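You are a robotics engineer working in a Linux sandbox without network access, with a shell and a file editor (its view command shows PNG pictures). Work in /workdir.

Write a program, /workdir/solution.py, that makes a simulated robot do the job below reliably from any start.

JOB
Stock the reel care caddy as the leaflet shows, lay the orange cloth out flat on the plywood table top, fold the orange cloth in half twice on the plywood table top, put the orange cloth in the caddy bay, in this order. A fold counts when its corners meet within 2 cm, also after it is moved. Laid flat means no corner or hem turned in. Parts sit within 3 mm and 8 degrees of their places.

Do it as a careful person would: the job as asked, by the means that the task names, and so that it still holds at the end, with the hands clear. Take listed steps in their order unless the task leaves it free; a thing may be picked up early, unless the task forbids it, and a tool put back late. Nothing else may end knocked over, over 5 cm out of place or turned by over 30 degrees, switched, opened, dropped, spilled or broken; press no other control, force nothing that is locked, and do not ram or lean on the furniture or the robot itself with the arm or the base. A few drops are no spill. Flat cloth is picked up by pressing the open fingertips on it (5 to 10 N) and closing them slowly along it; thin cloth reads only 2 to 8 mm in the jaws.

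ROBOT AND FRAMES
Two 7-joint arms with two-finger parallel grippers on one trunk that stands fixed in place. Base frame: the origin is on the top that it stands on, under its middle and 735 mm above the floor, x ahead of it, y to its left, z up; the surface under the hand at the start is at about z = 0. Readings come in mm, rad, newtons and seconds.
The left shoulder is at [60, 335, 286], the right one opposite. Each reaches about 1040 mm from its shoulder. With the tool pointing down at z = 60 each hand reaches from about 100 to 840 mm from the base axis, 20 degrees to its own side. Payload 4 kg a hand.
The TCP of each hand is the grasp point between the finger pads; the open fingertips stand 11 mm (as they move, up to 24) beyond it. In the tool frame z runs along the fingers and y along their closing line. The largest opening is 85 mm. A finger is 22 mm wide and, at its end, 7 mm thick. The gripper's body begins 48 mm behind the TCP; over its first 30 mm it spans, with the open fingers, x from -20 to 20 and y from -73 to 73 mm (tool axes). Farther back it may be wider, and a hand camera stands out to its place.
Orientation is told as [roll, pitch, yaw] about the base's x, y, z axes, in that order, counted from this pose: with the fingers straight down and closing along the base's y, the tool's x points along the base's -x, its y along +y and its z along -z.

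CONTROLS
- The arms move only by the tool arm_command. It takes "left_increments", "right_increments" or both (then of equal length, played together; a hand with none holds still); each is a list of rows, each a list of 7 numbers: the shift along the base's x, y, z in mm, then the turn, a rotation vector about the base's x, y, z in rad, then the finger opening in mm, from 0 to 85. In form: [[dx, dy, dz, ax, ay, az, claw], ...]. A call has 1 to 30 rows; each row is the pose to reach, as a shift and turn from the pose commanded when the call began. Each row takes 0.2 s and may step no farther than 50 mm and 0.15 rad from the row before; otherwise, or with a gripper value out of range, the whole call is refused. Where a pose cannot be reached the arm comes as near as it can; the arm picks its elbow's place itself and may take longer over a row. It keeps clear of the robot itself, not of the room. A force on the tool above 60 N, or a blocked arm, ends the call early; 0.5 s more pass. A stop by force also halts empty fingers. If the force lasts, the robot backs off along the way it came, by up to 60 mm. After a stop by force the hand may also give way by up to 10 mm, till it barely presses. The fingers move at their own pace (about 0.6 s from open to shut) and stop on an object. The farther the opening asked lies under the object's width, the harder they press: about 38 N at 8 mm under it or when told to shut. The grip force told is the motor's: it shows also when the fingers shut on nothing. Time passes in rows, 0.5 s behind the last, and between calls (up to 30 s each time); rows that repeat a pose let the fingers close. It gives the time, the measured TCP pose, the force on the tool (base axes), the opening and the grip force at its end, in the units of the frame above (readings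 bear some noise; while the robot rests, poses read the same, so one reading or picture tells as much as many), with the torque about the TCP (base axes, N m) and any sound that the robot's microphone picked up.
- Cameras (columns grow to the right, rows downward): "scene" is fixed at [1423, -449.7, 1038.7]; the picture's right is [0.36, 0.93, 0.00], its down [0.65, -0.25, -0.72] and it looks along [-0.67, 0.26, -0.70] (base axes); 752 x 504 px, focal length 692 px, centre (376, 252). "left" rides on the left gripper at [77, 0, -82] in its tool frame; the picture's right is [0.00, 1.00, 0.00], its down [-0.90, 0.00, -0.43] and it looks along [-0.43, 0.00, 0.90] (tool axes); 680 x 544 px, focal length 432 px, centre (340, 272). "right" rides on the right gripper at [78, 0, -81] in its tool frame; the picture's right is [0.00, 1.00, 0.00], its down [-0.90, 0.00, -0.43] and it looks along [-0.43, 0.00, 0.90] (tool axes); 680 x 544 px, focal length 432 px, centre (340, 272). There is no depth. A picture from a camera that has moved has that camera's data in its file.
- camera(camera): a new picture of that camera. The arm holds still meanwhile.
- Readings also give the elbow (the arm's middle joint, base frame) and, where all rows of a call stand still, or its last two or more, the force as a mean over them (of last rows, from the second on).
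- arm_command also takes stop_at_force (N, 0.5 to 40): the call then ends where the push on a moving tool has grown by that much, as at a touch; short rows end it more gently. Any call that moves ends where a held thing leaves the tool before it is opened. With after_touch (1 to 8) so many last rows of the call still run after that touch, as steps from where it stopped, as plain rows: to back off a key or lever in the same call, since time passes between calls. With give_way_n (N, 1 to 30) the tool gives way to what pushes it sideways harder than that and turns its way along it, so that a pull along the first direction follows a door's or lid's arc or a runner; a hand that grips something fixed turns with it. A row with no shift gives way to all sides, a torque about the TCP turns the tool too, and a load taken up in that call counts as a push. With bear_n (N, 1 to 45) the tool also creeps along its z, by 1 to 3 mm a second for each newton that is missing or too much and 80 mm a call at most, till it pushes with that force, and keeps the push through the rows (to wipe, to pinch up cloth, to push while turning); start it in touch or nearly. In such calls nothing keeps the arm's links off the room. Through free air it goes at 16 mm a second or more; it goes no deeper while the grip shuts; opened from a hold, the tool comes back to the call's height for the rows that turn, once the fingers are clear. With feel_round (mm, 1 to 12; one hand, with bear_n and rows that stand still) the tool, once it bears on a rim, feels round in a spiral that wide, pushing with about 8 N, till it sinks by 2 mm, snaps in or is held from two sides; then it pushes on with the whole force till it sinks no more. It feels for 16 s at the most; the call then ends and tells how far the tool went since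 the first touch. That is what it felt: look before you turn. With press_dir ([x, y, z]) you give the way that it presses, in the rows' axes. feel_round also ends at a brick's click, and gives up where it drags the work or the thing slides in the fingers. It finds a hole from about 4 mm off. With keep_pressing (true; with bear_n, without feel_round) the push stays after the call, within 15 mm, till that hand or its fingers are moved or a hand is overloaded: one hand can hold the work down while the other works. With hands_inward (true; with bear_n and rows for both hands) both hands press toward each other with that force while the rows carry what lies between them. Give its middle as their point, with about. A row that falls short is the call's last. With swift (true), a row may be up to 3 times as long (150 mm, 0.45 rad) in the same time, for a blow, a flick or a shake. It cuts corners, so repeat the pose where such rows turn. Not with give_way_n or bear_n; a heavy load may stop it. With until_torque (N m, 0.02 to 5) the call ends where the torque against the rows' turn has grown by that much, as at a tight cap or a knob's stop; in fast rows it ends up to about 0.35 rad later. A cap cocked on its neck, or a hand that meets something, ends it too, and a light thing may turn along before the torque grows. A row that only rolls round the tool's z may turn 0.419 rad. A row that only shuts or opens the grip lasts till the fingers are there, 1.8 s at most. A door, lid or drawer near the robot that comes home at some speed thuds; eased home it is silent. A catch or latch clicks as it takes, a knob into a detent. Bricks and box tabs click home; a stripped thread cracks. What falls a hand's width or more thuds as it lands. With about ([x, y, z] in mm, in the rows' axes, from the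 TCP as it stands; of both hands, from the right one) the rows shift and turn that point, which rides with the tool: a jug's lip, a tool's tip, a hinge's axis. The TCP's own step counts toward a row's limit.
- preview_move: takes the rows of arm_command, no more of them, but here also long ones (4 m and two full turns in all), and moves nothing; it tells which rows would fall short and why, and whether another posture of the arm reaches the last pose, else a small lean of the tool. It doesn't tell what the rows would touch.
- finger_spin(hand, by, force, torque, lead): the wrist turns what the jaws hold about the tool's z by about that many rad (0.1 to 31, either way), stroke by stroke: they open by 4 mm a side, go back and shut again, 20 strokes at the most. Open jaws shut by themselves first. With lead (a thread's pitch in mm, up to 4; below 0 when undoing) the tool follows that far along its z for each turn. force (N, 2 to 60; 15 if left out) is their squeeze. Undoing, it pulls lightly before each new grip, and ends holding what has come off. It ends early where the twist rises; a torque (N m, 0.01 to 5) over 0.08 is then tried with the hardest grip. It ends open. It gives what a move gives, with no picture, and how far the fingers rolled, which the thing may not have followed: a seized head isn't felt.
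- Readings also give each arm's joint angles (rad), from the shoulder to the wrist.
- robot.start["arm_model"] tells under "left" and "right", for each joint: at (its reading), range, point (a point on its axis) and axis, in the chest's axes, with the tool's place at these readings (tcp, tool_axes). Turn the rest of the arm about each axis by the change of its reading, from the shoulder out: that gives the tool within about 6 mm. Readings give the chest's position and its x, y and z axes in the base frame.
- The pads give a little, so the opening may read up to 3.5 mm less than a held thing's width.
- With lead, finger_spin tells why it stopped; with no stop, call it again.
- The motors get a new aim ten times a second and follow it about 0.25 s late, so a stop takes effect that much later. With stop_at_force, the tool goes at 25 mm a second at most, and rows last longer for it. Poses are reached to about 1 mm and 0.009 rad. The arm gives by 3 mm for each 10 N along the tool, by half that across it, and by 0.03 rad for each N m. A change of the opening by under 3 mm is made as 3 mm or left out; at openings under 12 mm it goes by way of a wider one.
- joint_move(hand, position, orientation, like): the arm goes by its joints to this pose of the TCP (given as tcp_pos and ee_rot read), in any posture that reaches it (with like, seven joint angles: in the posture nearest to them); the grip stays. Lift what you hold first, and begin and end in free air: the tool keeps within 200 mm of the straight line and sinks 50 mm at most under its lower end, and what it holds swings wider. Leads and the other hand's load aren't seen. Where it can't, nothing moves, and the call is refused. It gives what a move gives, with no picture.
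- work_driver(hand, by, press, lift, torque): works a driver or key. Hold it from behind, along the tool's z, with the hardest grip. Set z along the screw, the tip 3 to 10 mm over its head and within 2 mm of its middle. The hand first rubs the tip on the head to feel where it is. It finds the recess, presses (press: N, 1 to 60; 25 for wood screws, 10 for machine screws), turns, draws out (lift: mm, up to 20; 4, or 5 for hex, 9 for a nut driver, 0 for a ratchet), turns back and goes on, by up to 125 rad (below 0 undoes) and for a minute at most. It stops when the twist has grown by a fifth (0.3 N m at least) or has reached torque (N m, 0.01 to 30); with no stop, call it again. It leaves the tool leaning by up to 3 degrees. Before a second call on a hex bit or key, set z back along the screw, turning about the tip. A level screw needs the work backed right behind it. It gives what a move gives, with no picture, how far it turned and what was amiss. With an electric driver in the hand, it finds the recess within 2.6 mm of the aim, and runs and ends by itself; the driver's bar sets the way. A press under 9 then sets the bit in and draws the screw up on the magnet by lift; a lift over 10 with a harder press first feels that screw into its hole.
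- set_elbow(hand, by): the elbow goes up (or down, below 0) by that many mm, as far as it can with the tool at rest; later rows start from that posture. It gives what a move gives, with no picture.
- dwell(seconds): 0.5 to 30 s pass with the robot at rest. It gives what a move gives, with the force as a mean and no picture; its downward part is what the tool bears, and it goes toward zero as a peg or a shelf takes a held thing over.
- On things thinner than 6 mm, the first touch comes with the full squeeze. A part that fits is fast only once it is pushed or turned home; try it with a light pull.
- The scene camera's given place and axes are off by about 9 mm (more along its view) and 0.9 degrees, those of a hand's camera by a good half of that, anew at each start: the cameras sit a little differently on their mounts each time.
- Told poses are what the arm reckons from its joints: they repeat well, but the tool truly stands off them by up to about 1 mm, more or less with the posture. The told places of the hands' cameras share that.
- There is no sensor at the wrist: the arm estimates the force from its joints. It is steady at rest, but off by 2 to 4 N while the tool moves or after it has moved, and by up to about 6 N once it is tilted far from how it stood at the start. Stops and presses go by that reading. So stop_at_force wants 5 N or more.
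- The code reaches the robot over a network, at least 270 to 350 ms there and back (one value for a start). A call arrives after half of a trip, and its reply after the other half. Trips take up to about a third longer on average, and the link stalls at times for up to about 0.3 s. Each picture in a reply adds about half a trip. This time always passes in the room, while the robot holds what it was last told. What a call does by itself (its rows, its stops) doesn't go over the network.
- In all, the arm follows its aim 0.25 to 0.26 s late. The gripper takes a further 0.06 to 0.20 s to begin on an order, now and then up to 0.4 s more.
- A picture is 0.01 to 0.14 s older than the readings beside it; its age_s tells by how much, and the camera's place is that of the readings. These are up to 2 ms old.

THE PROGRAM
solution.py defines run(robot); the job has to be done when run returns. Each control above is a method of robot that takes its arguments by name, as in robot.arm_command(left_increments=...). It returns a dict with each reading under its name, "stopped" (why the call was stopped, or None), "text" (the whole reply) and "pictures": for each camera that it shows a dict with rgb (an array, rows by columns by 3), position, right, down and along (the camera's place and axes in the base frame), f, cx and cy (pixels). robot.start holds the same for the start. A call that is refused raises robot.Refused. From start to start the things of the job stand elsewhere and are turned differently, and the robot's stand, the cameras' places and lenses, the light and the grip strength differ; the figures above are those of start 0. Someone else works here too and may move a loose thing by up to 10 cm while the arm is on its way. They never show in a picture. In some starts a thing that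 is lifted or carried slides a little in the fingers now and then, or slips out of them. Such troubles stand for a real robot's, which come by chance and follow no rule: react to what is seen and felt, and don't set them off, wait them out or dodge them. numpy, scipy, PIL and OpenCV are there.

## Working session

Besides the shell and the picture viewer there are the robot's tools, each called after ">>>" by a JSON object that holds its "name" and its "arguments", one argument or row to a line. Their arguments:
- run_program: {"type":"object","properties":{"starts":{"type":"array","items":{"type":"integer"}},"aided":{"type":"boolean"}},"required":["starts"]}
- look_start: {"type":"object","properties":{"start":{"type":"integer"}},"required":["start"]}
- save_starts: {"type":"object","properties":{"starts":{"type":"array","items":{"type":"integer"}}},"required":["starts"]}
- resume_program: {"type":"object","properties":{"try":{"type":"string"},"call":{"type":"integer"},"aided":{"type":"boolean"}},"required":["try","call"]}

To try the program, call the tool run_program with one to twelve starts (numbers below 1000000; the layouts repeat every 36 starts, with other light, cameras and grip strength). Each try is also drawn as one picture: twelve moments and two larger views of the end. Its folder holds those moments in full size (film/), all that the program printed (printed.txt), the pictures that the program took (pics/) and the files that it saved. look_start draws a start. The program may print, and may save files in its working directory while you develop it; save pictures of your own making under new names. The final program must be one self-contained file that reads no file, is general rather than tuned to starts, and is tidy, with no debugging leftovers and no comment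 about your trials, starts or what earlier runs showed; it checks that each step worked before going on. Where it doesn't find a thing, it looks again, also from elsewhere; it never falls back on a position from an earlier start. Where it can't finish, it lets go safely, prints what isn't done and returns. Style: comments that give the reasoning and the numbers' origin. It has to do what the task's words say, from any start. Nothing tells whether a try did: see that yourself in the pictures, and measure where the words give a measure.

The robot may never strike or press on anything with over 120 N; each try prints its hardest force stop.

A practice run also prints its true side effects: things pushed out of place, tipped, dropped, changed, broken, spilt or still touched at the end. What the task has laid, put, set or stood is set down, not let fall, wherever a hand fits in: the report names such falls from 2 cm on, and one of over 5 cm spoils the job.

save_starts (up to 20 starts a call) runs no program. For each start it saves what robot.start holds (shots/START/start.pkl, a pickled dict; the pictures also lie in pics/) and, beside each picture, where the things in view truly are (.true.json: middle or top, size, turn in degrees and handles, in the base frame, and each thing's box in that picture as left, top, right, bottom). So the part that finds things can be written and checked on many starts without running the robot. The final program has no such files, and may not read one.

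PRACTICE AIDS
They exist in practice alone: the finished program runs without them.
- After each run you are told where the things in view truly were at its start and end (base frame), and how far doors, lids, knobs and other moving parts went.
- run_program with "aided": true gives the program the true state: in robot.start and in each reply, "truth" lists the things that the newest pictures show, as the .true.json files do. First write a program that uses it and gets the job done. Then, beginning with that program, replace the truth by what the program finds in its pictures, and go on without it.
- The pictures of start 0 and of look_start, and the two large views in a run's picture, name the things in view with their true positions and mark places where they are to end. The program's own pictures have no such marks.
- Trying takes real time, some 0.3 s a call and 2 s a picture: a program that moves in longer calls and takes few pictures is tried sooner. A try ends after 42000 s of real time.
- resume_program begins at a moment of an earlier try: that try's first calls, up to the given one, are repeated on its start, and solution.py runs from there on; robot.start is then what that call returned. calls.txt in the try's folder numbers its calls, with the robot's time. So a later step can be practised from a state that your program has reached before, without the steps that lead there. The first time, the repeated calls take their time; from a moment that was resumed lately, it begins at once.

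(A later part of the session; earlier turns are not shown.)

```bash
cd /workdir; cat src/70_outline.py src/75_plan.py
```

```text
# -------------------------------------------------------------------- seeing the cloth

SIDE = 310.0            # the cloth's side, measured as it lies flat

# A point of the outline: the way into the cloth there, and how much it is like a true corner.
Corner = namedtuple("Corner", "point inward score")


def crossing(a, b):
    """Where two level lines, each (point, direction, ...), meet."""
    return a[0] + a[1] * np.cross(b[0] - a[0], b[1])[2] / (np.cross(a[1], b[1])[2] + 1e-9)


def border_of(quad, count):
    return np.concatenate([np.linspace(a, b, count, endpoint=False)
                           for a, b in zip(quad, np.roll(quad, -1, 0))])


class Outline:
    """The cloth as it lies, seen from above at one cell a millimetre."""

    def __init__(self, cells, mask, whole):
        self.origin, self.whole, self.area = cells[0, 0], whole, float(mask.sum())
        self.centre = cells[mask].mean(0)
        self.depth = distance_transform_edt(mask) - distance_transform_edt(~mask)
        border = cv2.findContours(mask.astype(np.uint8), cv2.RETR_EXTERNAL,
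                                  cv2.CHAIN_APPROX_NONE)[0][0][::-1, 0]
        border = gaussian_filter1d(cells[border[:, 1], border[:, 0]], 1.5, axis=0, mode="wrap")
        length = np.cumsum(np.linalg.norm(border - np.roll(border, 1, 0), axis=1))
        steps = np.arange(length[0], length[-1], 1.0)
        # Counterclockwise, a point each millimetre.
        self.border = np.column_stack([np.interp(steps, length, c) for c in border.T])

    def inside(self, points):
        """How far the points lie inside the outline."""
        index = (points - self.origin)[..., 1::-1]
        return map_coordinates(self.depth, index.reshape(-1, 2).T, order=1,
                               mode="nearest").reshape(index.shape[:-1])

    def corners(self):
        """The outline's tips. A true corner is sharp and square, between straight hems; or it
        ends a narrow point of bunched cloth, while a fold makes a wide one."""
        border, found = self.border, []
        before, after = (unit(s * (np.roll(border, -s * 22, 0) - border)) for s in (-1, 1))
        bend = np.arctan2(np.cross(before, after)[:, 2], (before * after).sum(1))
        for i in np.flatnonzero((bend > 0.45) & (bend == maximum_filter1d(bend, 45, mode="wrap"))):
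            a, b = (fit_line(border.take(i + s * np.arange(5, 38), 0, mode="wrap")) for s in (-1, 1))
            misfit = [np.arcsin(a[1] @ b[1]) / 0.3, max(a[2], b[2]) / 1.5,
                      dist(crossing(a, b), border[i]) / 8]
            arms = unit(border.take([i - 70, i + 70], 0, mode="wrap") - border[i])
            spread = np.arctan2(np.cross(arms[1], arms[0])[2], arms[0] @ arms[1]) % (2 * np.pi)
            found.append(Corner(border[i], unit(a[1] + b[1]),
                                1 / (1 + np.square(misfit).sum()) - 0.35 * (spread - np.pi / 2)))
        return found

    def quad(self):
        """The four-cornered figure that fits the outline, counterclockwise."""
        box = cv2.boxPoints(cv2.minAreaRect(self.border[:, :2].astype(np.float32)))
        quad = np.array([at(p, self.origin[2]) for p in box])
        for _ in range(2):
            lines = []
            for a, b in zip(quad, np.roll(quad, -1, 0)):
                marks = np.linspace(a, b, 50)[4:-4]
                nearest = np.linalg.norm(marks[:, None] - self.border, axis=2).argmin(1)
                lines.append(fit_line(self.border[nearest]))
            quad = np.array([crossing(lines[k - 1], lines[k]) for k in range(4)])
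        return quad

    def turned_in(self):
        """(point, inward, shortfall) of the corners that are turned in; None if a hem is.

        A corner that merely curls up is still pointed. The smallest one that can be turned in has
        legs of 20 mm: it falls 14 mm short, and is 28 mm wide where it ends.
        """
        quad, faults = self.quad(), []
        sides = np.linalg.norm(quad - np.roll(quad, -1, 0), axis=1)
        hems = border_of(quad, 10).reshape(4, 10, 3)[:, 2:-1]
        if (np.abs(sides - SIDE).max() > 15 or abs(dist(*quad[::2]) - dist(*quad[1::2])) > 45
                or self.inside(hems).min() < -10):
            return None
        for corner in quad:
            inward = unit(quad.mean(0) - corner)
            cells = to_base([*corner[:2], heading(inward)], grid((35, 0), (50, 30), 1, 0))
            widths = (self.inside(cells) > 0).sum(0)
            first = (widths[:-4] > 0).argmax()
            if first - 15 > 12 or widths[first + 4] > 22:
                faults.append((corner, inward, first - 15))
        return faults

    def is_flat(self):
        return self.whole and self.turned_in() == []

    def excess(self, long, short):
        """By how much the outline is longer, wider and more askew than a rectangle of that size."""
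        quad = self.quad()
        sides = np.linalg.norm(quad - np.roll(quad, -1, 0), axis=1)
        sides = np.roll(sides, int(sides[::2].sum() < sides[1::2].sum()))
        return np.append(sides - [long, short] * 2, (dist(quad[0], quad[2]) - dist(quad[1], quad[3])) / 2)


def box_corners(low, high):
    return np.array(list(itertools.product(*zip(low, high))), float)


def see_cloth(bench, hand, view, centre, least=0.08):
    """The largest patch on the table that is much redder than the plywood, or None."""
    cells = grid(centre, (400, 400), 1.0, min(floor_under(bench.frame(), at(centre, 0)), BAY_Z) + 2)
    pixels = view.project(cells)

    def behind(box):
        covered = np.zeros(view.grey.shape, np.float32)
        hull = view.project(to_base(bench.caddy[hand], box_corners(box[0] - 2, box[1] + 2)))
        cv2.fillConvexPoly(covered, cv2.convexHull(hull.clip(-9999, 9999).astype(np.int32)), 1.0)
        return view.sample(covered, pixels) > 0.5

    room, seen, caddy = bench.room_at(cells), view.sees(pixels), behind(WALLS)
    table = seen & (room > 10) & ~caddy
    if table.sum() < 2.5 * least * SIDE ** 2:
        return None
    tones = view.sample(view.tones(bench.white[hand]), pixels)
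    red, yellow, _ = np.moveaxis(tones - np.percentile(tones[table], 25, axis=0), -1, 0)
    # The cloth is 0.33 redder than the plywood; its border is half way up. The caddy's wood is
    # as red, but only 0.15 yellower where the cloth is 0.45.
    mask = ((red > 0.18) & seen & ~behind(RACK)
            & np.where(caddy, cv2.GaussianBlur(yellow, (0, 0), 1.5) > 0.32, room > -30))
    mask = cv2.morphologyEx(mask.astype(np.uint8), cv2.MORPH_OPEN, np.ones((3, 3), np.uint8))
    labels = cv2.connectedComponents(mask, connectivity=4)[1]
    mask = binary_fill_holes(labels == np.bincount(labels[(mask > 0) & ((room > 0) | caddy)],
                                                   minlength=2).argmax())
    if not least < mask.sum() / SIDE ** 2 < 1.5:
        return None
    rim = cv2.dilate(mask.astype(np.uint8), np.ones((5, 5), np.uint8)) > 0
    whole = seen[rim].all() and not (rim[[0, -1]].any() or rim[:, [0, -1]].any())
    return Outline(cells, mask, whole)


# ------------------------------------------------------- planning to hang and lay the cloth

PINCH = 40.0            # opening of a pinch; it takes half of that up into the jaws
PINCH_INSET = 31.0      # from a corner along its hem: nearer, the outer finger curls the corner under

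# One way to hang the cloth from two pinches and lay it down: the span between them, how far
# behind them it comes to lie, its length then, how far the fingers point toward it, and the
# pinches' path (behind and over their last place). Down a slope the hem trails from its first
# touch, about 35 mm behind its last place, and the drag pulls it straight.
Drape = namedtuple("Drape", "span behind length nod path")
SPREAD = Drape(200.0, 295.0, SIDE, 0.0, ((370, 323), (315, 273), (55, 45), (15, 18), (0, 14)))
FOLD = Drape(278.0, 143.0, SIDE / 2, 0.75, ((195, 175), (180, 150), (140, 115), (45, 38), (0, 12)))

# Where the held line comes to rest: its middle, its heading, and the way the cloth trails.
Lane = namedtuple("Lane", "middle heading trail")
Spot = namedtuple("Spot", "cost point closing")


def fingertip(pose):
    """The spot that the shut fingers pinch: of leaning ones it is toward their lower edge."""
    x, _, z = axes_of(pose).T
    return pose[:3] + 24 * z - 8 * np.clip(x[2] / 0.15, -1, 1) * x


def tips_at(point, facing, lean, opening=0.0):
    pose = pose_at(point, facing, lean, opening)
    return changed(pose, by=point - fingertip(pose))


def touching(point, facing, lean, opening):
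    """The pose whose fingertips just touch one layer of cloth there."""
    pose = tips_at(point, facing, lean, opening)
    return changed(pose, z=point[2] + 1 + tip_drop(pose))


def toward_each_other(poses):
    """For each hand, the part along its jaws of the way toward the other hand."""
    middle = np.mean([pose[:3] for pose in poses.values()], 0)
    jaws = {hand: at(axes_of(pose)[:, 1], 0) for hand, pose in poses.items()}
    return {hand: jaws[hand] * (jaws[hand] @ unit(at(middle - pose[:3], 0))) for hand, pose in poses.items()}


def workable(bench, poses, margin=8):
    return (all(can_take(hand, pose) and bench.clearance(hand, pose) > margin
                for hand, pose in poses.items()) and (len(poses) < 2 or gap_between(poses) > 6))


def cheapest(options, count=None):
    return sorted(options, key=lambda option: option[0])[:count]


def least_cost(options, most):
    return min([most, *(option[0] for option in options)])


def pinch_poses(bench, hand, spots):
    """(cost, pose) of pinches there. Both fingertips must touch, so they lean only sideways."""
    options = []
    for (cost, point, closing), side in itertools.product(spots, (-1, 1)):
        facing = closing + side * np.pi / 2
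        floors = floor_under(bench.frame(), point + np.outer([-1, 0, 1], toward(closing)) * (PINCH / 2 + 14))
        if (twist(hand, pose_at(point, facing)) < TWIST and dist(point[:2], SHOULDER[hand][:2]) < 940
                and floors.max() == floors.min() < RACK_Z):
            for lean in np.radians(np.arange(-42, 43, 7)):
                pose = touching(at(point, floors[0]), facing, toward(facing) * lean, PINCH)
                # Bench.clearance takes the bay as filled to the brim.
                if workable(bench, {hand: changed(pose, by=UP * RACK_Z * (floors[0] > 0))}, 4):
                    options.append((cost + 3 * lean ** 2 + 0.03 * twist(hand, pose) ** 2, pose))
    return cheapest(options)


def pinch_pairs(bench, ends, count):
    """The cheapest (cost, poses by hand) for a hand at one of the spots of each end."""
    pairs = []
    for order in (ends, ends[::-1]):
        left, right = (pinch_poses(bench, *job)[:16] for job in zip(HANDS, order))
        pairs += [(a[0] + b[0], dict(zip(HANDS, (a[1], b[1])))) for a in left for b in right]
    return list(itertools.islice((pair for pair in cheapest(pairs) if gap_between(pair[1]) > 12), count))


def corner_spots(outline, corner, partner, offset):
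    """Pinches that far from the tip along its hem, with both fingertips on the cloth."""
    hem = max((turn(side * np.pi / 4) @ corner.inward for side in (-1, 1)),
              key=lambda hem: hem @ (partner - corner.point))
    wanted = corner.point + hem * offset
    points, spots = grid(wanted, (45, 45), 3, 0).reshape(-1, 3), []
    for turned in np.radians(np.arange(-90, 90, 22.5)):
        closing = heading(hem) + turned
        pads = np.array([toward(closing) * s * (PINCH / 2 + 5) + toward(closing + np.pi / 2) * t
                         for s in (-1, 0, 1) for t in (-10, 10)])
        good = points[(outline.inside(points[:, None] + pads) > 2).all(1)]
        if len(good):
            away = np.linalg.norm(good - wanted, axis=1)
            # A ridge along the hem would leave the hem creased under; one across it doesn't.
            spots.append(Spot(away.min() / 30 + 2 * abs(turned), good[away.argmin()], closing))
    return spots


def hem_pinches(bench, quad):
    """Pinch pairs at the ends of the quad's first hem; 13 mm inside it, the whole width of the
    fingertips is on the cloth."""
    along = unit(at(quad[1] - quad[0], 0))
    return pinch_pairs(bench, [
        [Spot(0, at(corner, 0) + way * PINCH_INSET + np.cross(UP, along) * 13, heading(along))]
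        for corner, way in ((quad[0], along), (quad[1], -along))], 1)


def middle_pinches(bench, quad):
    """Pinch pairs that raise a ridge along the line half way from the quad's first hem."""
    ends = at(quad[0] + quad[3], 0) / 2, at(quad[1] + quad[2], 0) / 2
    along = unit(ends[1] - ends[0])
    # A pinch that is turned a little can lean toward its shoulder, and so reaches farther.
    return pinch_pairs(bench, [
        [Spot(20 * turned ** 2, end + way * (SIDE - FOLD.span) / 2, heading(along) + np.pi / 2 + turned)
         for turned in np.radians([0, -6, 6, -12, 12])] for end, way in zip(ends, (along, -along))], 2)


def each_hem(quad):
    return [np.roll(quad, k, 0) for k in range(4)]


def laid_quad(lane, drape):
    """The corners as the cloth lies then, counterclockwise."""
    return rectangle(lane.middle + lane.trail * (drape.behind - drape.length), lane.trail, drape.length, SIDE)


def rectangle(hem, axis, length, width):
    """The corners, counterclockwise, beginning with the two of the hem whose middle is given."""
    return to_base([*hem[:2], heading(axis)],
                   [[s * length, t * width / 2, 0] for s, t in ((0, 1), (0, -1), (1, -1), (1, 1))])


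def laying(lane, drape):
    nod = drape.nod * np.cross(toward(lane.heading), lane.trail)[2]
    return [(lane.middle + lane.trail * back + UP * up, lane.heading, nod) for back, up in drape.path]


class Hold:
    """The hands on the cloth as one frame. Its places are (middle of the pinches, heading of
    their line, nod of the fingers to the left of it). The hands lean as little as they can."""

    def __init__(self, poses):
        self.hands = list(poses)
        tips = np.array([fingertip(pose) for pose in poses.values()])
        self.middle, self.span = at(tips.mean(0), 0), dist(tips[0, :2], tips[-1, :2])
        self.heading = heading(tips[-1] - tips[0]) if self.span else poses[self.hands[0]][3]
        self.grips = {hand: (axes_of(pose), pose[3]) for hand, pose in poses.items()}
        self.first_heading = self.heading

    def hand_at(self, hand, point, angle, nod, lean):
        """The pose with that nod, leaning by that much more away from its shoulder."""
        return tips_at(point, self.grips[hand][1] + angle - self.first_heading,
                       toward(angle + np.pi / 2) * nod + outward(hand, point) * lean)

    def poses(self, middle, angle, nod):
        # Hands that are in each other's way nod apart. If one leaned along the line toward the
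        # other, it would turn its corner of the cloth under.
        for apart in np.arange(0, 0.9, 0.08):
            poses = {}
            for hand, side in zip(self.hands, (-1, 1)):
                point = middle + toward(angle) * side * self.span / 2
                own = np.sign(np.cross(toward(angle), outward(hand, point))[2])
                for lean in np.arange(0, 1.3, 0.05):
                    poses[hand] = self.hand_at(hand, point, angle, nod + own * apart, lean)
                    if dist(wrist_of(poses[hand]), SHOULDER[hand]) <= LONGEST - 4:
                        break
            if len(poses) < 2 or gap_between(poses) > 12:
                break
        return poses

    def turns_over(self, body, lane):
        """1 if cloth that lies toward body from the pinches is turned over in that lane, else -1."""
        return -np.cross(toward(self.heading), body)[2] * np.cross(toward(lane.heading), lane.trail)[2]

    def way_to(self, bench, lane, drape):
        """The places from the pinches up, over and down the lane; or None."""
        last = self.heading + wrap(lane.heading - self.heading)
        down = laying(lane._replace(heading=last), drape)
        over = [(self.middle + at(down[0][0] - self.middle, 0) * t,
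                 self.heading + (last - self.heading) * t, down[0][2] * t) for t in np.linspace(0, 1, 7)]

        def brushes(places):
            return bench.over_tall_things(np.array([p + toward(angle) * SIDE * t for p, angle, _ in places
                                                    for t in np.linspace(-0.5, 0.5, 7)]))

        z = drape.path[0][1] + 15 + TALLEST * brushes(over[1:])
        way = ([(at(self.middle, up), self.heading, 0) for up in (40, z / 2)]
               + [(at(p, z), *angles) for p, *angles in over] + down)
        checks = [down[-1], *down[:3], *way[1:8:2], way[2], (at(lane.middle, 130), *down[0][1:])]
        if brushes(down[:3]) or not all(workable(bench, self.poses(*place), 4) for place in checks):
            return None
        return way


class RidgeHold(Hold):
    """A hold on a ridge along the line: the hands only nod about it, so that it stays straight."""

    def hand_at(self, hand, point, angle, nod, lean):
        nod += lean * np.sign(np.cross(toward(angle), outward(hand, point))[2])
        R = cv2.Rodrigues(toward(angle) * nod)[0] @ turn(angle - self.first_heading) @ self.grips[hand][0]
        pose = pose_of(point, R, 0.0)
        pose = tips_at(point, pose[3], pose[4:6])
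        return changed(pose, z=max(pose[2], tip_drop(pose) + 3))


class Lanes:
    """The places where cloth can be laid in one way, best first. then(quad) is the cost of
    taking it up from there for the next step."""

    def __init__(self, bench, drape, then):
        self.bench, self.drape = bench, drape
        self.then = functools.cache(lambda k: then(laid_quad(self.all[k][1], drape)))
        middles = bench.cells[::4, ::4].reshape(-1, 3)
        middles, self.all = middles[bench.cloth_room(middles) > 25], []
        # From the left hand's pinch to the right hand's is the base's -y, give or take 105 degrees.
        for angle, side in itertools.product(np.radians(np.arange(-195, 16, 15)), (-1, 1)):
            trail = np.cross(UP, toward(angle)) * side
            quad = laid_quad(Lane(np.zeros(3), angle, trail), drape)
            room, landing = (bench.cloth_room(middles[:, None] + border_of(quad, 5) + trail * back).min(1)
                             for back in (0, 35))
            cost = np.maximum(60 - np.minimum(room, landing + 15), 0) / 15 + 100 * (room < 32) + 100 * (landing < 12)
            for hand, end in zip(HANDS, (-0.5, 0.5)):
                # With the fingers plumb an arm reaches 720 mm; in the air it may lean for more.
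                for back, easy in ((0, 700), (drape.path[0][0], 840)):
                    point = middles + toward(angle) * end * drape.span + trail * (back - WRIST_BACK * np.sin(drape.nod))
                    reach = np.linalg.norm((point - SHOULDER[hand])[:, :2], axis=1)
                    cost += (np.maximum(np.maximum(reach - easy, 430 - reach), 0) / 150) ** 2
                cost += (np.linalg.norm((middles + quad.mean(0) - SHOULDER[hand])[:, :2], axis=1) / 800) ** 4
                # The knuckles of a hand that nods are low, 85 mm behind the cloth.
                knuckles = from_base(bench.frame(), middles + toward(angle) * end * drape.span - trail * 85)
                cost += drape.nod * (np.maximum(40 - outside_box(knuckles, *WALLS), 0) / 10
                                     + 100 * (knuckles[:, 1] > -40) * (np.abs(knuckles[:, 0]) < 400))
            self.all += [(cost[k], Lane(middles[k], angle, trail)) for k in np.argsort(cost)[:16] if cost[k] < 15]
        self.all = cheapest(self.all)

    def best(self, hold, extra=lambda lane: 0):
        """(cost, lane, way) of the best one that these hands can follow; extra is a further cost."""
        best = 50.0, None, None
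        for cost, k in cheapest((cost + 0.25 * abs(wrap(lane.heading - hold.heading)) + extra(lane), k)
                                for k, (cost, lane) in enumerate(self.all)):
            if cost > best[0] - 0.3:
                break
            way = hold.way_to(self.bench, self.all[k][1], self.drape)
            if way and cost + self.then(k) < best[0]:
                best = cost + self.then(k), self.all[k][1], way
        return best


def fold_plan(bench, lanes, quad):
    """(poses, lane, way) to lift the flat cloth by its middle line and lay it doubled; or None."""
    for _, poses in cheapest(pair for hem in each_hem(quad)[:2] for pair in middle_pinches(bench, hem)):
        _, lane, way = lanes.best(RidgeHold(poses))
        if lane:
            return poses, lane, way
    return None


def fold_places(bench, lanes, quad):
    """(cost, quad) of nearby places from which the flat cloth can be folded, with some reach to spare."""
    shifts, leans = grid((0, 0), (240, 240), 6, 0).reshape(-1, 3), np.radians(np.arange(-42, 43, 7))
    middles, places = at(quad.mean(0), 0) + shifts, []
    for turned in np.radians(np.arange(-45, 45, 7.5)):
        shape = (quad - quad.mean(0)) @ turn(turned).T
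        room = bench.cloth_room(middles[:, None] + border_of(shape, 8)).min(1)
        for along in (unit(hem[1] - hem[0]) for hem in each_hem(shape)):
            wrists = (WRIST_BACK + 24) * (np.outer(np.cos(leans), UP) + np.outer(np.sin(leans), along))
            cost = (np.linalg.norm(shifts, axis=1) / 150 + 4 * abs(turned)
                    + np.maximum(25 - room, 0) / 10 + 100 * (room < 10))
            for hand, end in zip(HANDS, (-0.5, 0.5)):
                spare = LONGEST - np.linalg.norm(
                    middles[:, None] + along * end * FOLD.span + wrists - SHOULDER[hand], axis=2)
                cost += (2 * leans ** 2 + np.maximum(20 - spare, 0) / 8 + 100 * (spare < 4)).min(1)
            places += [(cost.min(), middles[cost.argmin()] + shape)] * bool(cost.min() < 12)
    return list(itertools.islice((place for place in cheapest(places, 12)
                                  if fold_plan(bench, lanes, place[1])), 2))
```

```bash
cd /workdir; cat src/77_edge.py src/80_handling.py
```

```text
# -------------------------------------------- planning to take folded cloth by its faces

# A pinch from above shifts folded layers against each other by 10 mm and more. So folded cloth
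# is slid till a hem juts over the table's edge, and is taken there between the flat pads.
# Its four corners are listed counterclockwise, beginning with the two of that hem.
JUT = 15.5              # even limp cloth stands out this far; from 20 mm on it may hang down
PRESS_BACK = 70.0       # the fingertips slide it from there: more cloth before them would buckle

# A hand on a hem: how far its fingers are turned off square, and the side that its camera is on.
Clamp = namedtuple("Clamp", "hand yaw side")


def axis_of(quad):
    """The way from the hem into the cloth."""
    return unit(at(quad[2] + quad[3] - quad[0] - quad[1], 0))


def length_of(quad):
    return dist(quad[:2].mean(0), quad[2:].mean(0))


def hem_first(quad, axis):
    return max(each_hem(quad), key=lambda rolled: axis_of(rolled) @ axis)


def slide_ways(quad, target):
    """(cost, points, headings) of curves for the pressed spot. Cloth that is pulled near one end
    swings in behind like a trailer; what it must be turned beyond that may wrinkle it."""
    axes = axis_of(quad), axis_of(target)
    start, end = (at(q[:2].mean(0), 0) + axis * PRESS_BACK for q, axis in zip((quad, target), axes))
    length, span, angle = length_of(quad), dist(start, end), heading(axes[0])
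    arm, limp = length / 2 - PRESS_BACK, 2 * (length / SIDE) ** 3
    swing = arm / (arm ** 2 + (length ** 2 + dist(*quad[:2]) ** 2) / 12)   # rad for each mm aside
    t = np.linspace(0, 1, 3 + int(max(span / 16, abs(wrap(heading(axes[1]) - angle)) / 0.08)))[:, None]
    for lead, tail in itertools.product((0, 0.35, 0.7), repeat=2):
        points = ((1 - t) ** 3 * start + 3 * (1 - t) ** 2 * t * (start - axes[0] * lead * span)
                  + 3 * (1 - t) * t ** 2 * (end + axes[1] * tail * span) + t ** 3 * end)
        angles, cost = [angle], 0.0
        for x, y, _ in np.diff(points, axis=0):
            c, s = np.cos(angles[-1]), np.sin(angles[-1])
            angles.append(angles[-1] - swing * (c * y - s * x))
            cost += np.hypot(x, y) / 500 + limp * max(c * x + s * y, 0) / 60   # pushing wrinkles it too
        forced = wrap(heading(axes[1]) - angles[-1])
        for first, last in ((0, 1), (0, 0.55), (0.3, 0.7)):
            yield (cost + abs(forced) * (limp + 0.05 / (last - first)), points,
                   angles + forced * np.clip((t[:, 0] - first) / (last - first), 0, 1))


def free_slides(bench, jobs):
    """Of all ways for these (cost, quad, target), those that keep clear: (cost, target, stations)."""
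    for cost, quad, target, points, angles in cheapest(
            (cost + extra, quad, target, points, angles) for cost, quad, target in jobs
            for extra, points, angles in slide_ways(quad, target)):
        border = from_base([*points[0, :2], angles[0]], border_of(quad, 8))
        swept = np.array([to_base([*p[:2], angle], border) for p, angle in zip(points, angles)])
        room, jut = bench.sliding_room(swept).min(1), bench.overhang(swept).max(1)
        if room.min() > min(room[0] - 3, 5) and jut.max() < max(jut[0], JUT) + 18:
            yield cost, target, list(zip(points, angles))


def pressing(bench, hand, stations, turned):
    """Poses with both fingertips on the cloth at each station, or None."""
    poses = []
    for point, angle in stations:
        way = toward(angle + turned)
        way *= np.sign(way @ outward(hand, point))
        lean = least_lean(hand, at(point, 30), way)
        poses.append(touching(at(point, 2), angle + turned, way * min(lean, 1), 70))
        if lean > 0.75 or not workable(bench, {hand: poses[-1]}):
            return None
    return poses


def slide_plan(bench, jobs):
    """(hand, poses, target) for the best of these (cost, quad, target), or None."""
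    for _, target, stations in itertools.islice(free_slides(bench, jobs), 40):
        plans = []
        for hand, turned in itertools.product(HANDS, np.radians(np.arange(0, 360, 30))):
            poses = pressing(bench, hand, stations, turned)
            if poses:
                plans.append((max(np.hypot(*pose[4:6]) + 0.05 * twist(hand, pose) ** 2 for pose in poses)
                              + 0.1 * abs(np.sin(turned)), hand, poses))
        if plans:
            return *cheapest(plans)[0][1:], target
    return None


def clamping(clamp, tip, axis, path, opening=0.0):
    """Poses for each (along the axis, up, degrees) of the path, with the fingertips that far from
    the tip, and the fingers pitched down by that much about the hem."""
    z = turn(clamp.yaw) @ axis
    x = np.cross(z, UP) * clamp.side
    poses = []
    for along, up, degrees in path:
        R = cv2.Rodrigues(np.cross(UP, axis) * np.radians(degrees))[0] @ np.column_stack([x, np.cross(z, x), z])
        poses.append(pose_of(tip + axis * along + UP * up - 24 * R[:, 2], R, opening))
    return poses


def taking(clamp, tip, axis):
    """From above, round the hem and onto it; 12 degrees keep the lower finger off the table."""
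    return clamping(clamp, tip, axis, ((-40, 130, 60), (-45, 60, 25), (-35, 2, 12), (0, 2, 12)), 50)


def folding_over(bench, clamp, tip, axis, depth, length, _):
    """(cost, poses that lay the held hem on the far one, poses that let go). The arch is so low
    that the cloth hangs slack, and what lies on the table stays there."""
    end = length - 2 * depth
    return [(0, clamping(clamp, tip, axis, (
        (8, 25, 45), (30, 52, 80), (70, 75, 90), (130, 85, 90), (190, 75, 90), (end - 40, 52, 92),
        (end - 18, 26, 108), (end - 3, 13, 130))), clamping(clamp, tip + axis * end, axis, (
            (-1, 14, 130), (-1, 14, 130), (35, 14, 130), (45, 80, 110)), 12))]


def into_bay(bench, clamp, tip, axis, depth, length, aside):
    """The same for hanging the cloth and laying it along the bay. It lands 20 mm inside one wall
    and is dragged 40 mm, which pulls it straight. Close to its shoulder the hand must slant."""
    caddy, hang = bench.frame(), length - depth
    for (steep, pitch), way in itertools.product(((90, 55), (90, 68), (70, 55), (55, 55), (45, 50)), (-1, 1)):
        trail = toward(caddy[2]) * way
        middle = to_base(caddy, at(BAY_MIDDLE, BAY_Z)) + np.cross(trail, UP) * aside
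        end = middle + trail * (BAY_HALF[0] - 60 - hang)
        near = middle + trail * np.clip((tip - middle) @ trail, -110, 110)   # round the arm's foot
        lift = clamping(clamp, tip, axis, ((8, 30, 45), (35, 90, 80), (70, hang + 70, 90)))
        over = clamping(clamp, near, unit(axis + trail), ((0, hang + 62, max(steep, 70)),))
        bend = (90 - steep) / 3   # from slanting fingers it hangs that far before them
        down = clamping(clamp, end, trail, (
            (hang + 50 - bend, hang + 55, steep), (hang + 48 - bend, hang + 15, steep),
            (hang + 10 - bend, hang - 25, steep), (70, 65, steep - (steep - pitch) / 7),
            (25, 28, (steep + pitch) / 2), (0, 11, pitch)))
        leave = clamping(clamp, end, trail, ((-1, 12, pitch), (-1, 12, pitch), (-28, 18, pitch + 7),
                                             (-32, 90, min(steep, 75))), 16)
        yield (pitch - steep + 35) / 60 + 0.03 * twist(clamp.hand, down[0]) ** 2, lift + over + down, leave


def clamp_plan(bench, quad, aside, then):
    """(cost, hand, poses to take the hem, to lay it, to let go) or None. The hand takes it that
    far to the right of its middle; then is folding_over or into_bay."""
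    axis, hem, plans = axis_of(quad), at(quad[:2].mean(0), 0), []
    for yaw, hand, side in itertools.product(np.radians([0, -7, 7, -14, 14, -21, 21, -28, 28, -35, 35]), HANDS, (-1, 1)):
        if 3 * yaw ** 2 > least_cost(plans, np.inf):
            break
        # The pad is 22 mm wide; its nearer corner stays 2.5 mm off the table.
        clamp, tip = Clamp(hand, yaw, side), hem + np.cross(axis, UP) * aside
        depth = (bench.overhang(tip) - 2.5 - 11 * abs(np.sin(yaw))) / (axis @ bench.edge[1])
        take = taking(clamp, tip + axis * depth, axis)
        if all(can_take(hand, pose) for pose in take):
            for cost, lay, leave in then(bench, clamp, tip + axis * depth, axis, depth, length_of(quad), aside):
                knots = unwound(hand, take + lay + leave)
                # Bench.clearance takes the bay as filled to the brim.
                if all(workable(bench, {hand: changed(pose, z=max(pose[2], 70))}, 4)
                       for pose in [*knots, *(knots[1:] + knots[:-1]) / 2]):
                    plans.append((cost + 3 * yaw ** 2 + 0.03 * twist(hand, take[-1]) ** 2
                                  + 4 * max(wrist_bend(hand, take[-2]) - 1.75, 0), hand, take, lay, leave))
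                    break
    return cheapest(plans)[0] if plans else None


def edge_places(bench, length, then):
    """(cost, quad) of places at the edge where cloth of that length can be taken, and 20 mm to
    either side of which it can too."""
    middle, inward = bench.edge
    quads = [rectangle(middle + np.cross(inward, UP) * along - inward * JUT, inward, length, SIDE / 2)
             for along in np.arange(-700, 701, 20)]
    costs = np.array([(bench.sliding_room(border_of(quad, 10)).min() > -10
                       and clamp_plan(bench, quad, 0, then) or [np.inf])[0] for quad in quads])
    return [(2 * cost, quad) for cost, quad in zip(maximum_filter1d(costs, 3), quads) if cost < np.inf]


def at_the_edge(bench, places, jut):
    """The places, moved to where the edge was last seen."""
    inward = bench.edge[1]
    hems = [(cost, at(quad[:2].mean(0), 0), length_of(quad)) for cost, quad in places]
    return [(cost, rectangle(hem + inward * (bench.overhang(hem) - jut), inward, length, SIDE / 2))
            for cost, hem, length in hems]


# ------------------------------------------------------------------ handling the cloth

class Handling:
    """The looks and moves that all work on the cloth is made of."""

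    def __init__(self, rig, bench):
        self.rig, self.bench = rig, bench
        self.spot = None      # where the cloth was last seen or laid
        self.held = None      # the lane that it was last laid in, while it still lies there

    def alone(self, hand, goal):
        """One hand goes to the goal, the other out of its way."""
        return travel_both(self.rig, self.bench, {hand: goal, other(hand): parking(other(hand))})

    def view_of(self, spot, height, short=0.2):
        """(hand, view) of the spot from that height, or from the next that is clear; or None."""
        hand = nearer_hand(spot)
        for height in range(height, 601, 40):
            pose = overlook(hand, spot, height, short)
            if pose is not None and self.bench.clearance(hand, pose) > 15 and self.alone(hand, pose):
                view = self.rig.look(hand)
                self.bench.find_edge(hand, view)
                return hand, view
        return None

    def look(self, height=560):
        """Look down on the cloth till a picture shows all of it; search the table if need be."""
        spots = [to_base(self.bench.frame(), (u, v, 0)) for u, v in
                 ((380, 0), (380, -250), (380, 250), (0, -250), (-380, 0))]
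        for spot in [self.spot] * (self.spot is not None) + spots:
            outline = None
            for aim in ((height, 0.2), (600, 0.22), (600, 0.08)):
                seen = self.view_of(spot, *aim)
                outline = seen and see_cloth(self.bench, *seen, spot) or outline
                if outline is None and aim[0] == 600:
                    break
                if outline is not None:
                    spot = self.spot = outline.centre
                    if outline.whole:
                        break
            if outline is not None:
                return outline
            height = 600
        raise Trouble("the cloth wasn't found")

    def holding(self, hand):
        return self.rig.opening[hand] == 0 and self.rig.width(hand) > 1.1

    def touch_down(self, poses):
        """Bring the fingertips to 5 mm over these poses; False if they can't get there."""
        hover = {hand: reaching(hand, changed(pose, by=70 * UP)) for hand, pose in poses.items()}
        if not travel_both(self.rig, self.bench, {hand: hover.get(hand, parking(hand)) for hand in HANDS}):
            return False
        for up, step in ((22, 45), (5, 8)):
            self.rig.move({hand: [changed(pose, by=up * UP)] for hand, pose in poses.items()}, step)
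        return True

    def bear(self, changes, force, steps):
        """Press the fingertips on the table while each hand goes to its (opening, shift)."""
        ways = {}
        for hand, (opening, shift) in changes.items():
            here = self.rig.pose(hand)
            ways[hand] = [here] * 7    # the push takes over a second to build up
            for share in np.minimum(np.arange(1, steps + 3) / steps, 1):
                pose = changed(here, opening=here[6] + (opening - here[6]) * share, by=shift * share)
                ways[hand].append(changed(pose, by=UP * (tip_drop(pose) - tip_drop(here))))
        self.rig.move(ways, bear_n=force, press_dir=[0, 0, -1])

    def pinch(self, poses, kind=Hold):
        """Press the open fingertips on the cloth and close them slowly; gives the hold or None."""
        rig = self.rig
        if not self.touch_down(poses):
            return None
        # The cloth between two hands can't stretch: the inner fingertips stay where they are.
        self.bear({hand: (0, way * PINCH / 2) for hand, way in toward_each_other(poses).items()}, 8, 5)
        hold = kind({hand: rig.pose(hand) for hand in poses})
        rig.move({hand: [changed(rig.pose(hand), by=12 * UP)] for hand in poses})
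        if all(map(self.holding, poses)):
            return hold
        self.smooth_out(poses)
        return None

    def withdraw(self, hands, opening, away=np.zeros(3)):
        rig = self.rig
        rig.move({hand: [changed(rig.pose(hand), opening=opening)] * 2
                  + [reaching(hand, changed(rig.pose(hand), opening=opening, by=by))
                     for by in (away + 15 * UP, away + 100 * UP)] for hand in hands}, 25)

    def smooth_out(self, hands):
        """Undo the pinches: the fingertips press on the cloth as they open, and pull it flat."""
        rig, opening = self.rig, PINCH + 8
        rig.move({hand: [changed(rig.pose(hand), by=-8 * UP)] for hand in hands}, 8)
        ways = toward_each_other({hand: rig.pose(hand) for hand in hands})
        self.bear({hand: (opening, -way * opening / 2) for hand, way in ways.items()}, 5, 6)
        self.withdraw(hands, opening)

    def follow(self, ways, step):
        """Carry the cloth along each hand's poses. Where it slips out of a hand the call ends;
        then go on, so that the other hand still lays it down."""
        hand, first = next(iter(ways)), 0
        for _ in range(3):
            stopped = self.rig.move({hand: way[first:] for hand, way in ways.items()}, step)
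            if "left the tool" not in (stopped or ""):
                break
            spans = [dist(pose[:3], self.rig.pose(hand)[:3]) for pose in ways[hand][first:]]
            first += min(np.argmin(spans) + 1, len(spans) - 1)

    def carry(self, hold, places, step=22.0):
        """Move the hold through these places."""
        stations = [hold.poses(*place) for place in places]
        self.follow({hand: [poses[hand] for poses in stations] for hand in hold.hands}, step)
        hold.middle, hold.heading, _ = places[-1]

    def slide(self, jobs):
        """Slide the cloth for the best of these (cost, quad, target), with two fingertips pressed
        on it; gives that target and the angle turned, or None."""
        rig, plan = self.rig, slide_plan(self.bench, jobs)
        if plan is None or not self.touch_down({plan[0]: plan[1][0]}):
            return None
        hand, poses, target = plan
        for first in range(0, len(poses) - 1, 12):   # so many fit in one call
            here = rig.pose(hand)
            way = [changed(pose, by=UP * (here[2] - poses[first][2])) for pose in poses[first + 1:first + 13]]
            rig.go(hand, *[here] * 5, *way, step=30, bear_n=5, press_dir=[0, 0, -1])
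        rig.go(hand, *(reaching(hand, changed(rig.pose(hand), by=up * UP)) for up in (25, 70)))
        self.spot, self.held = target.mean(0), None
        return target, poses[-1][3] - poses[0][3]
```

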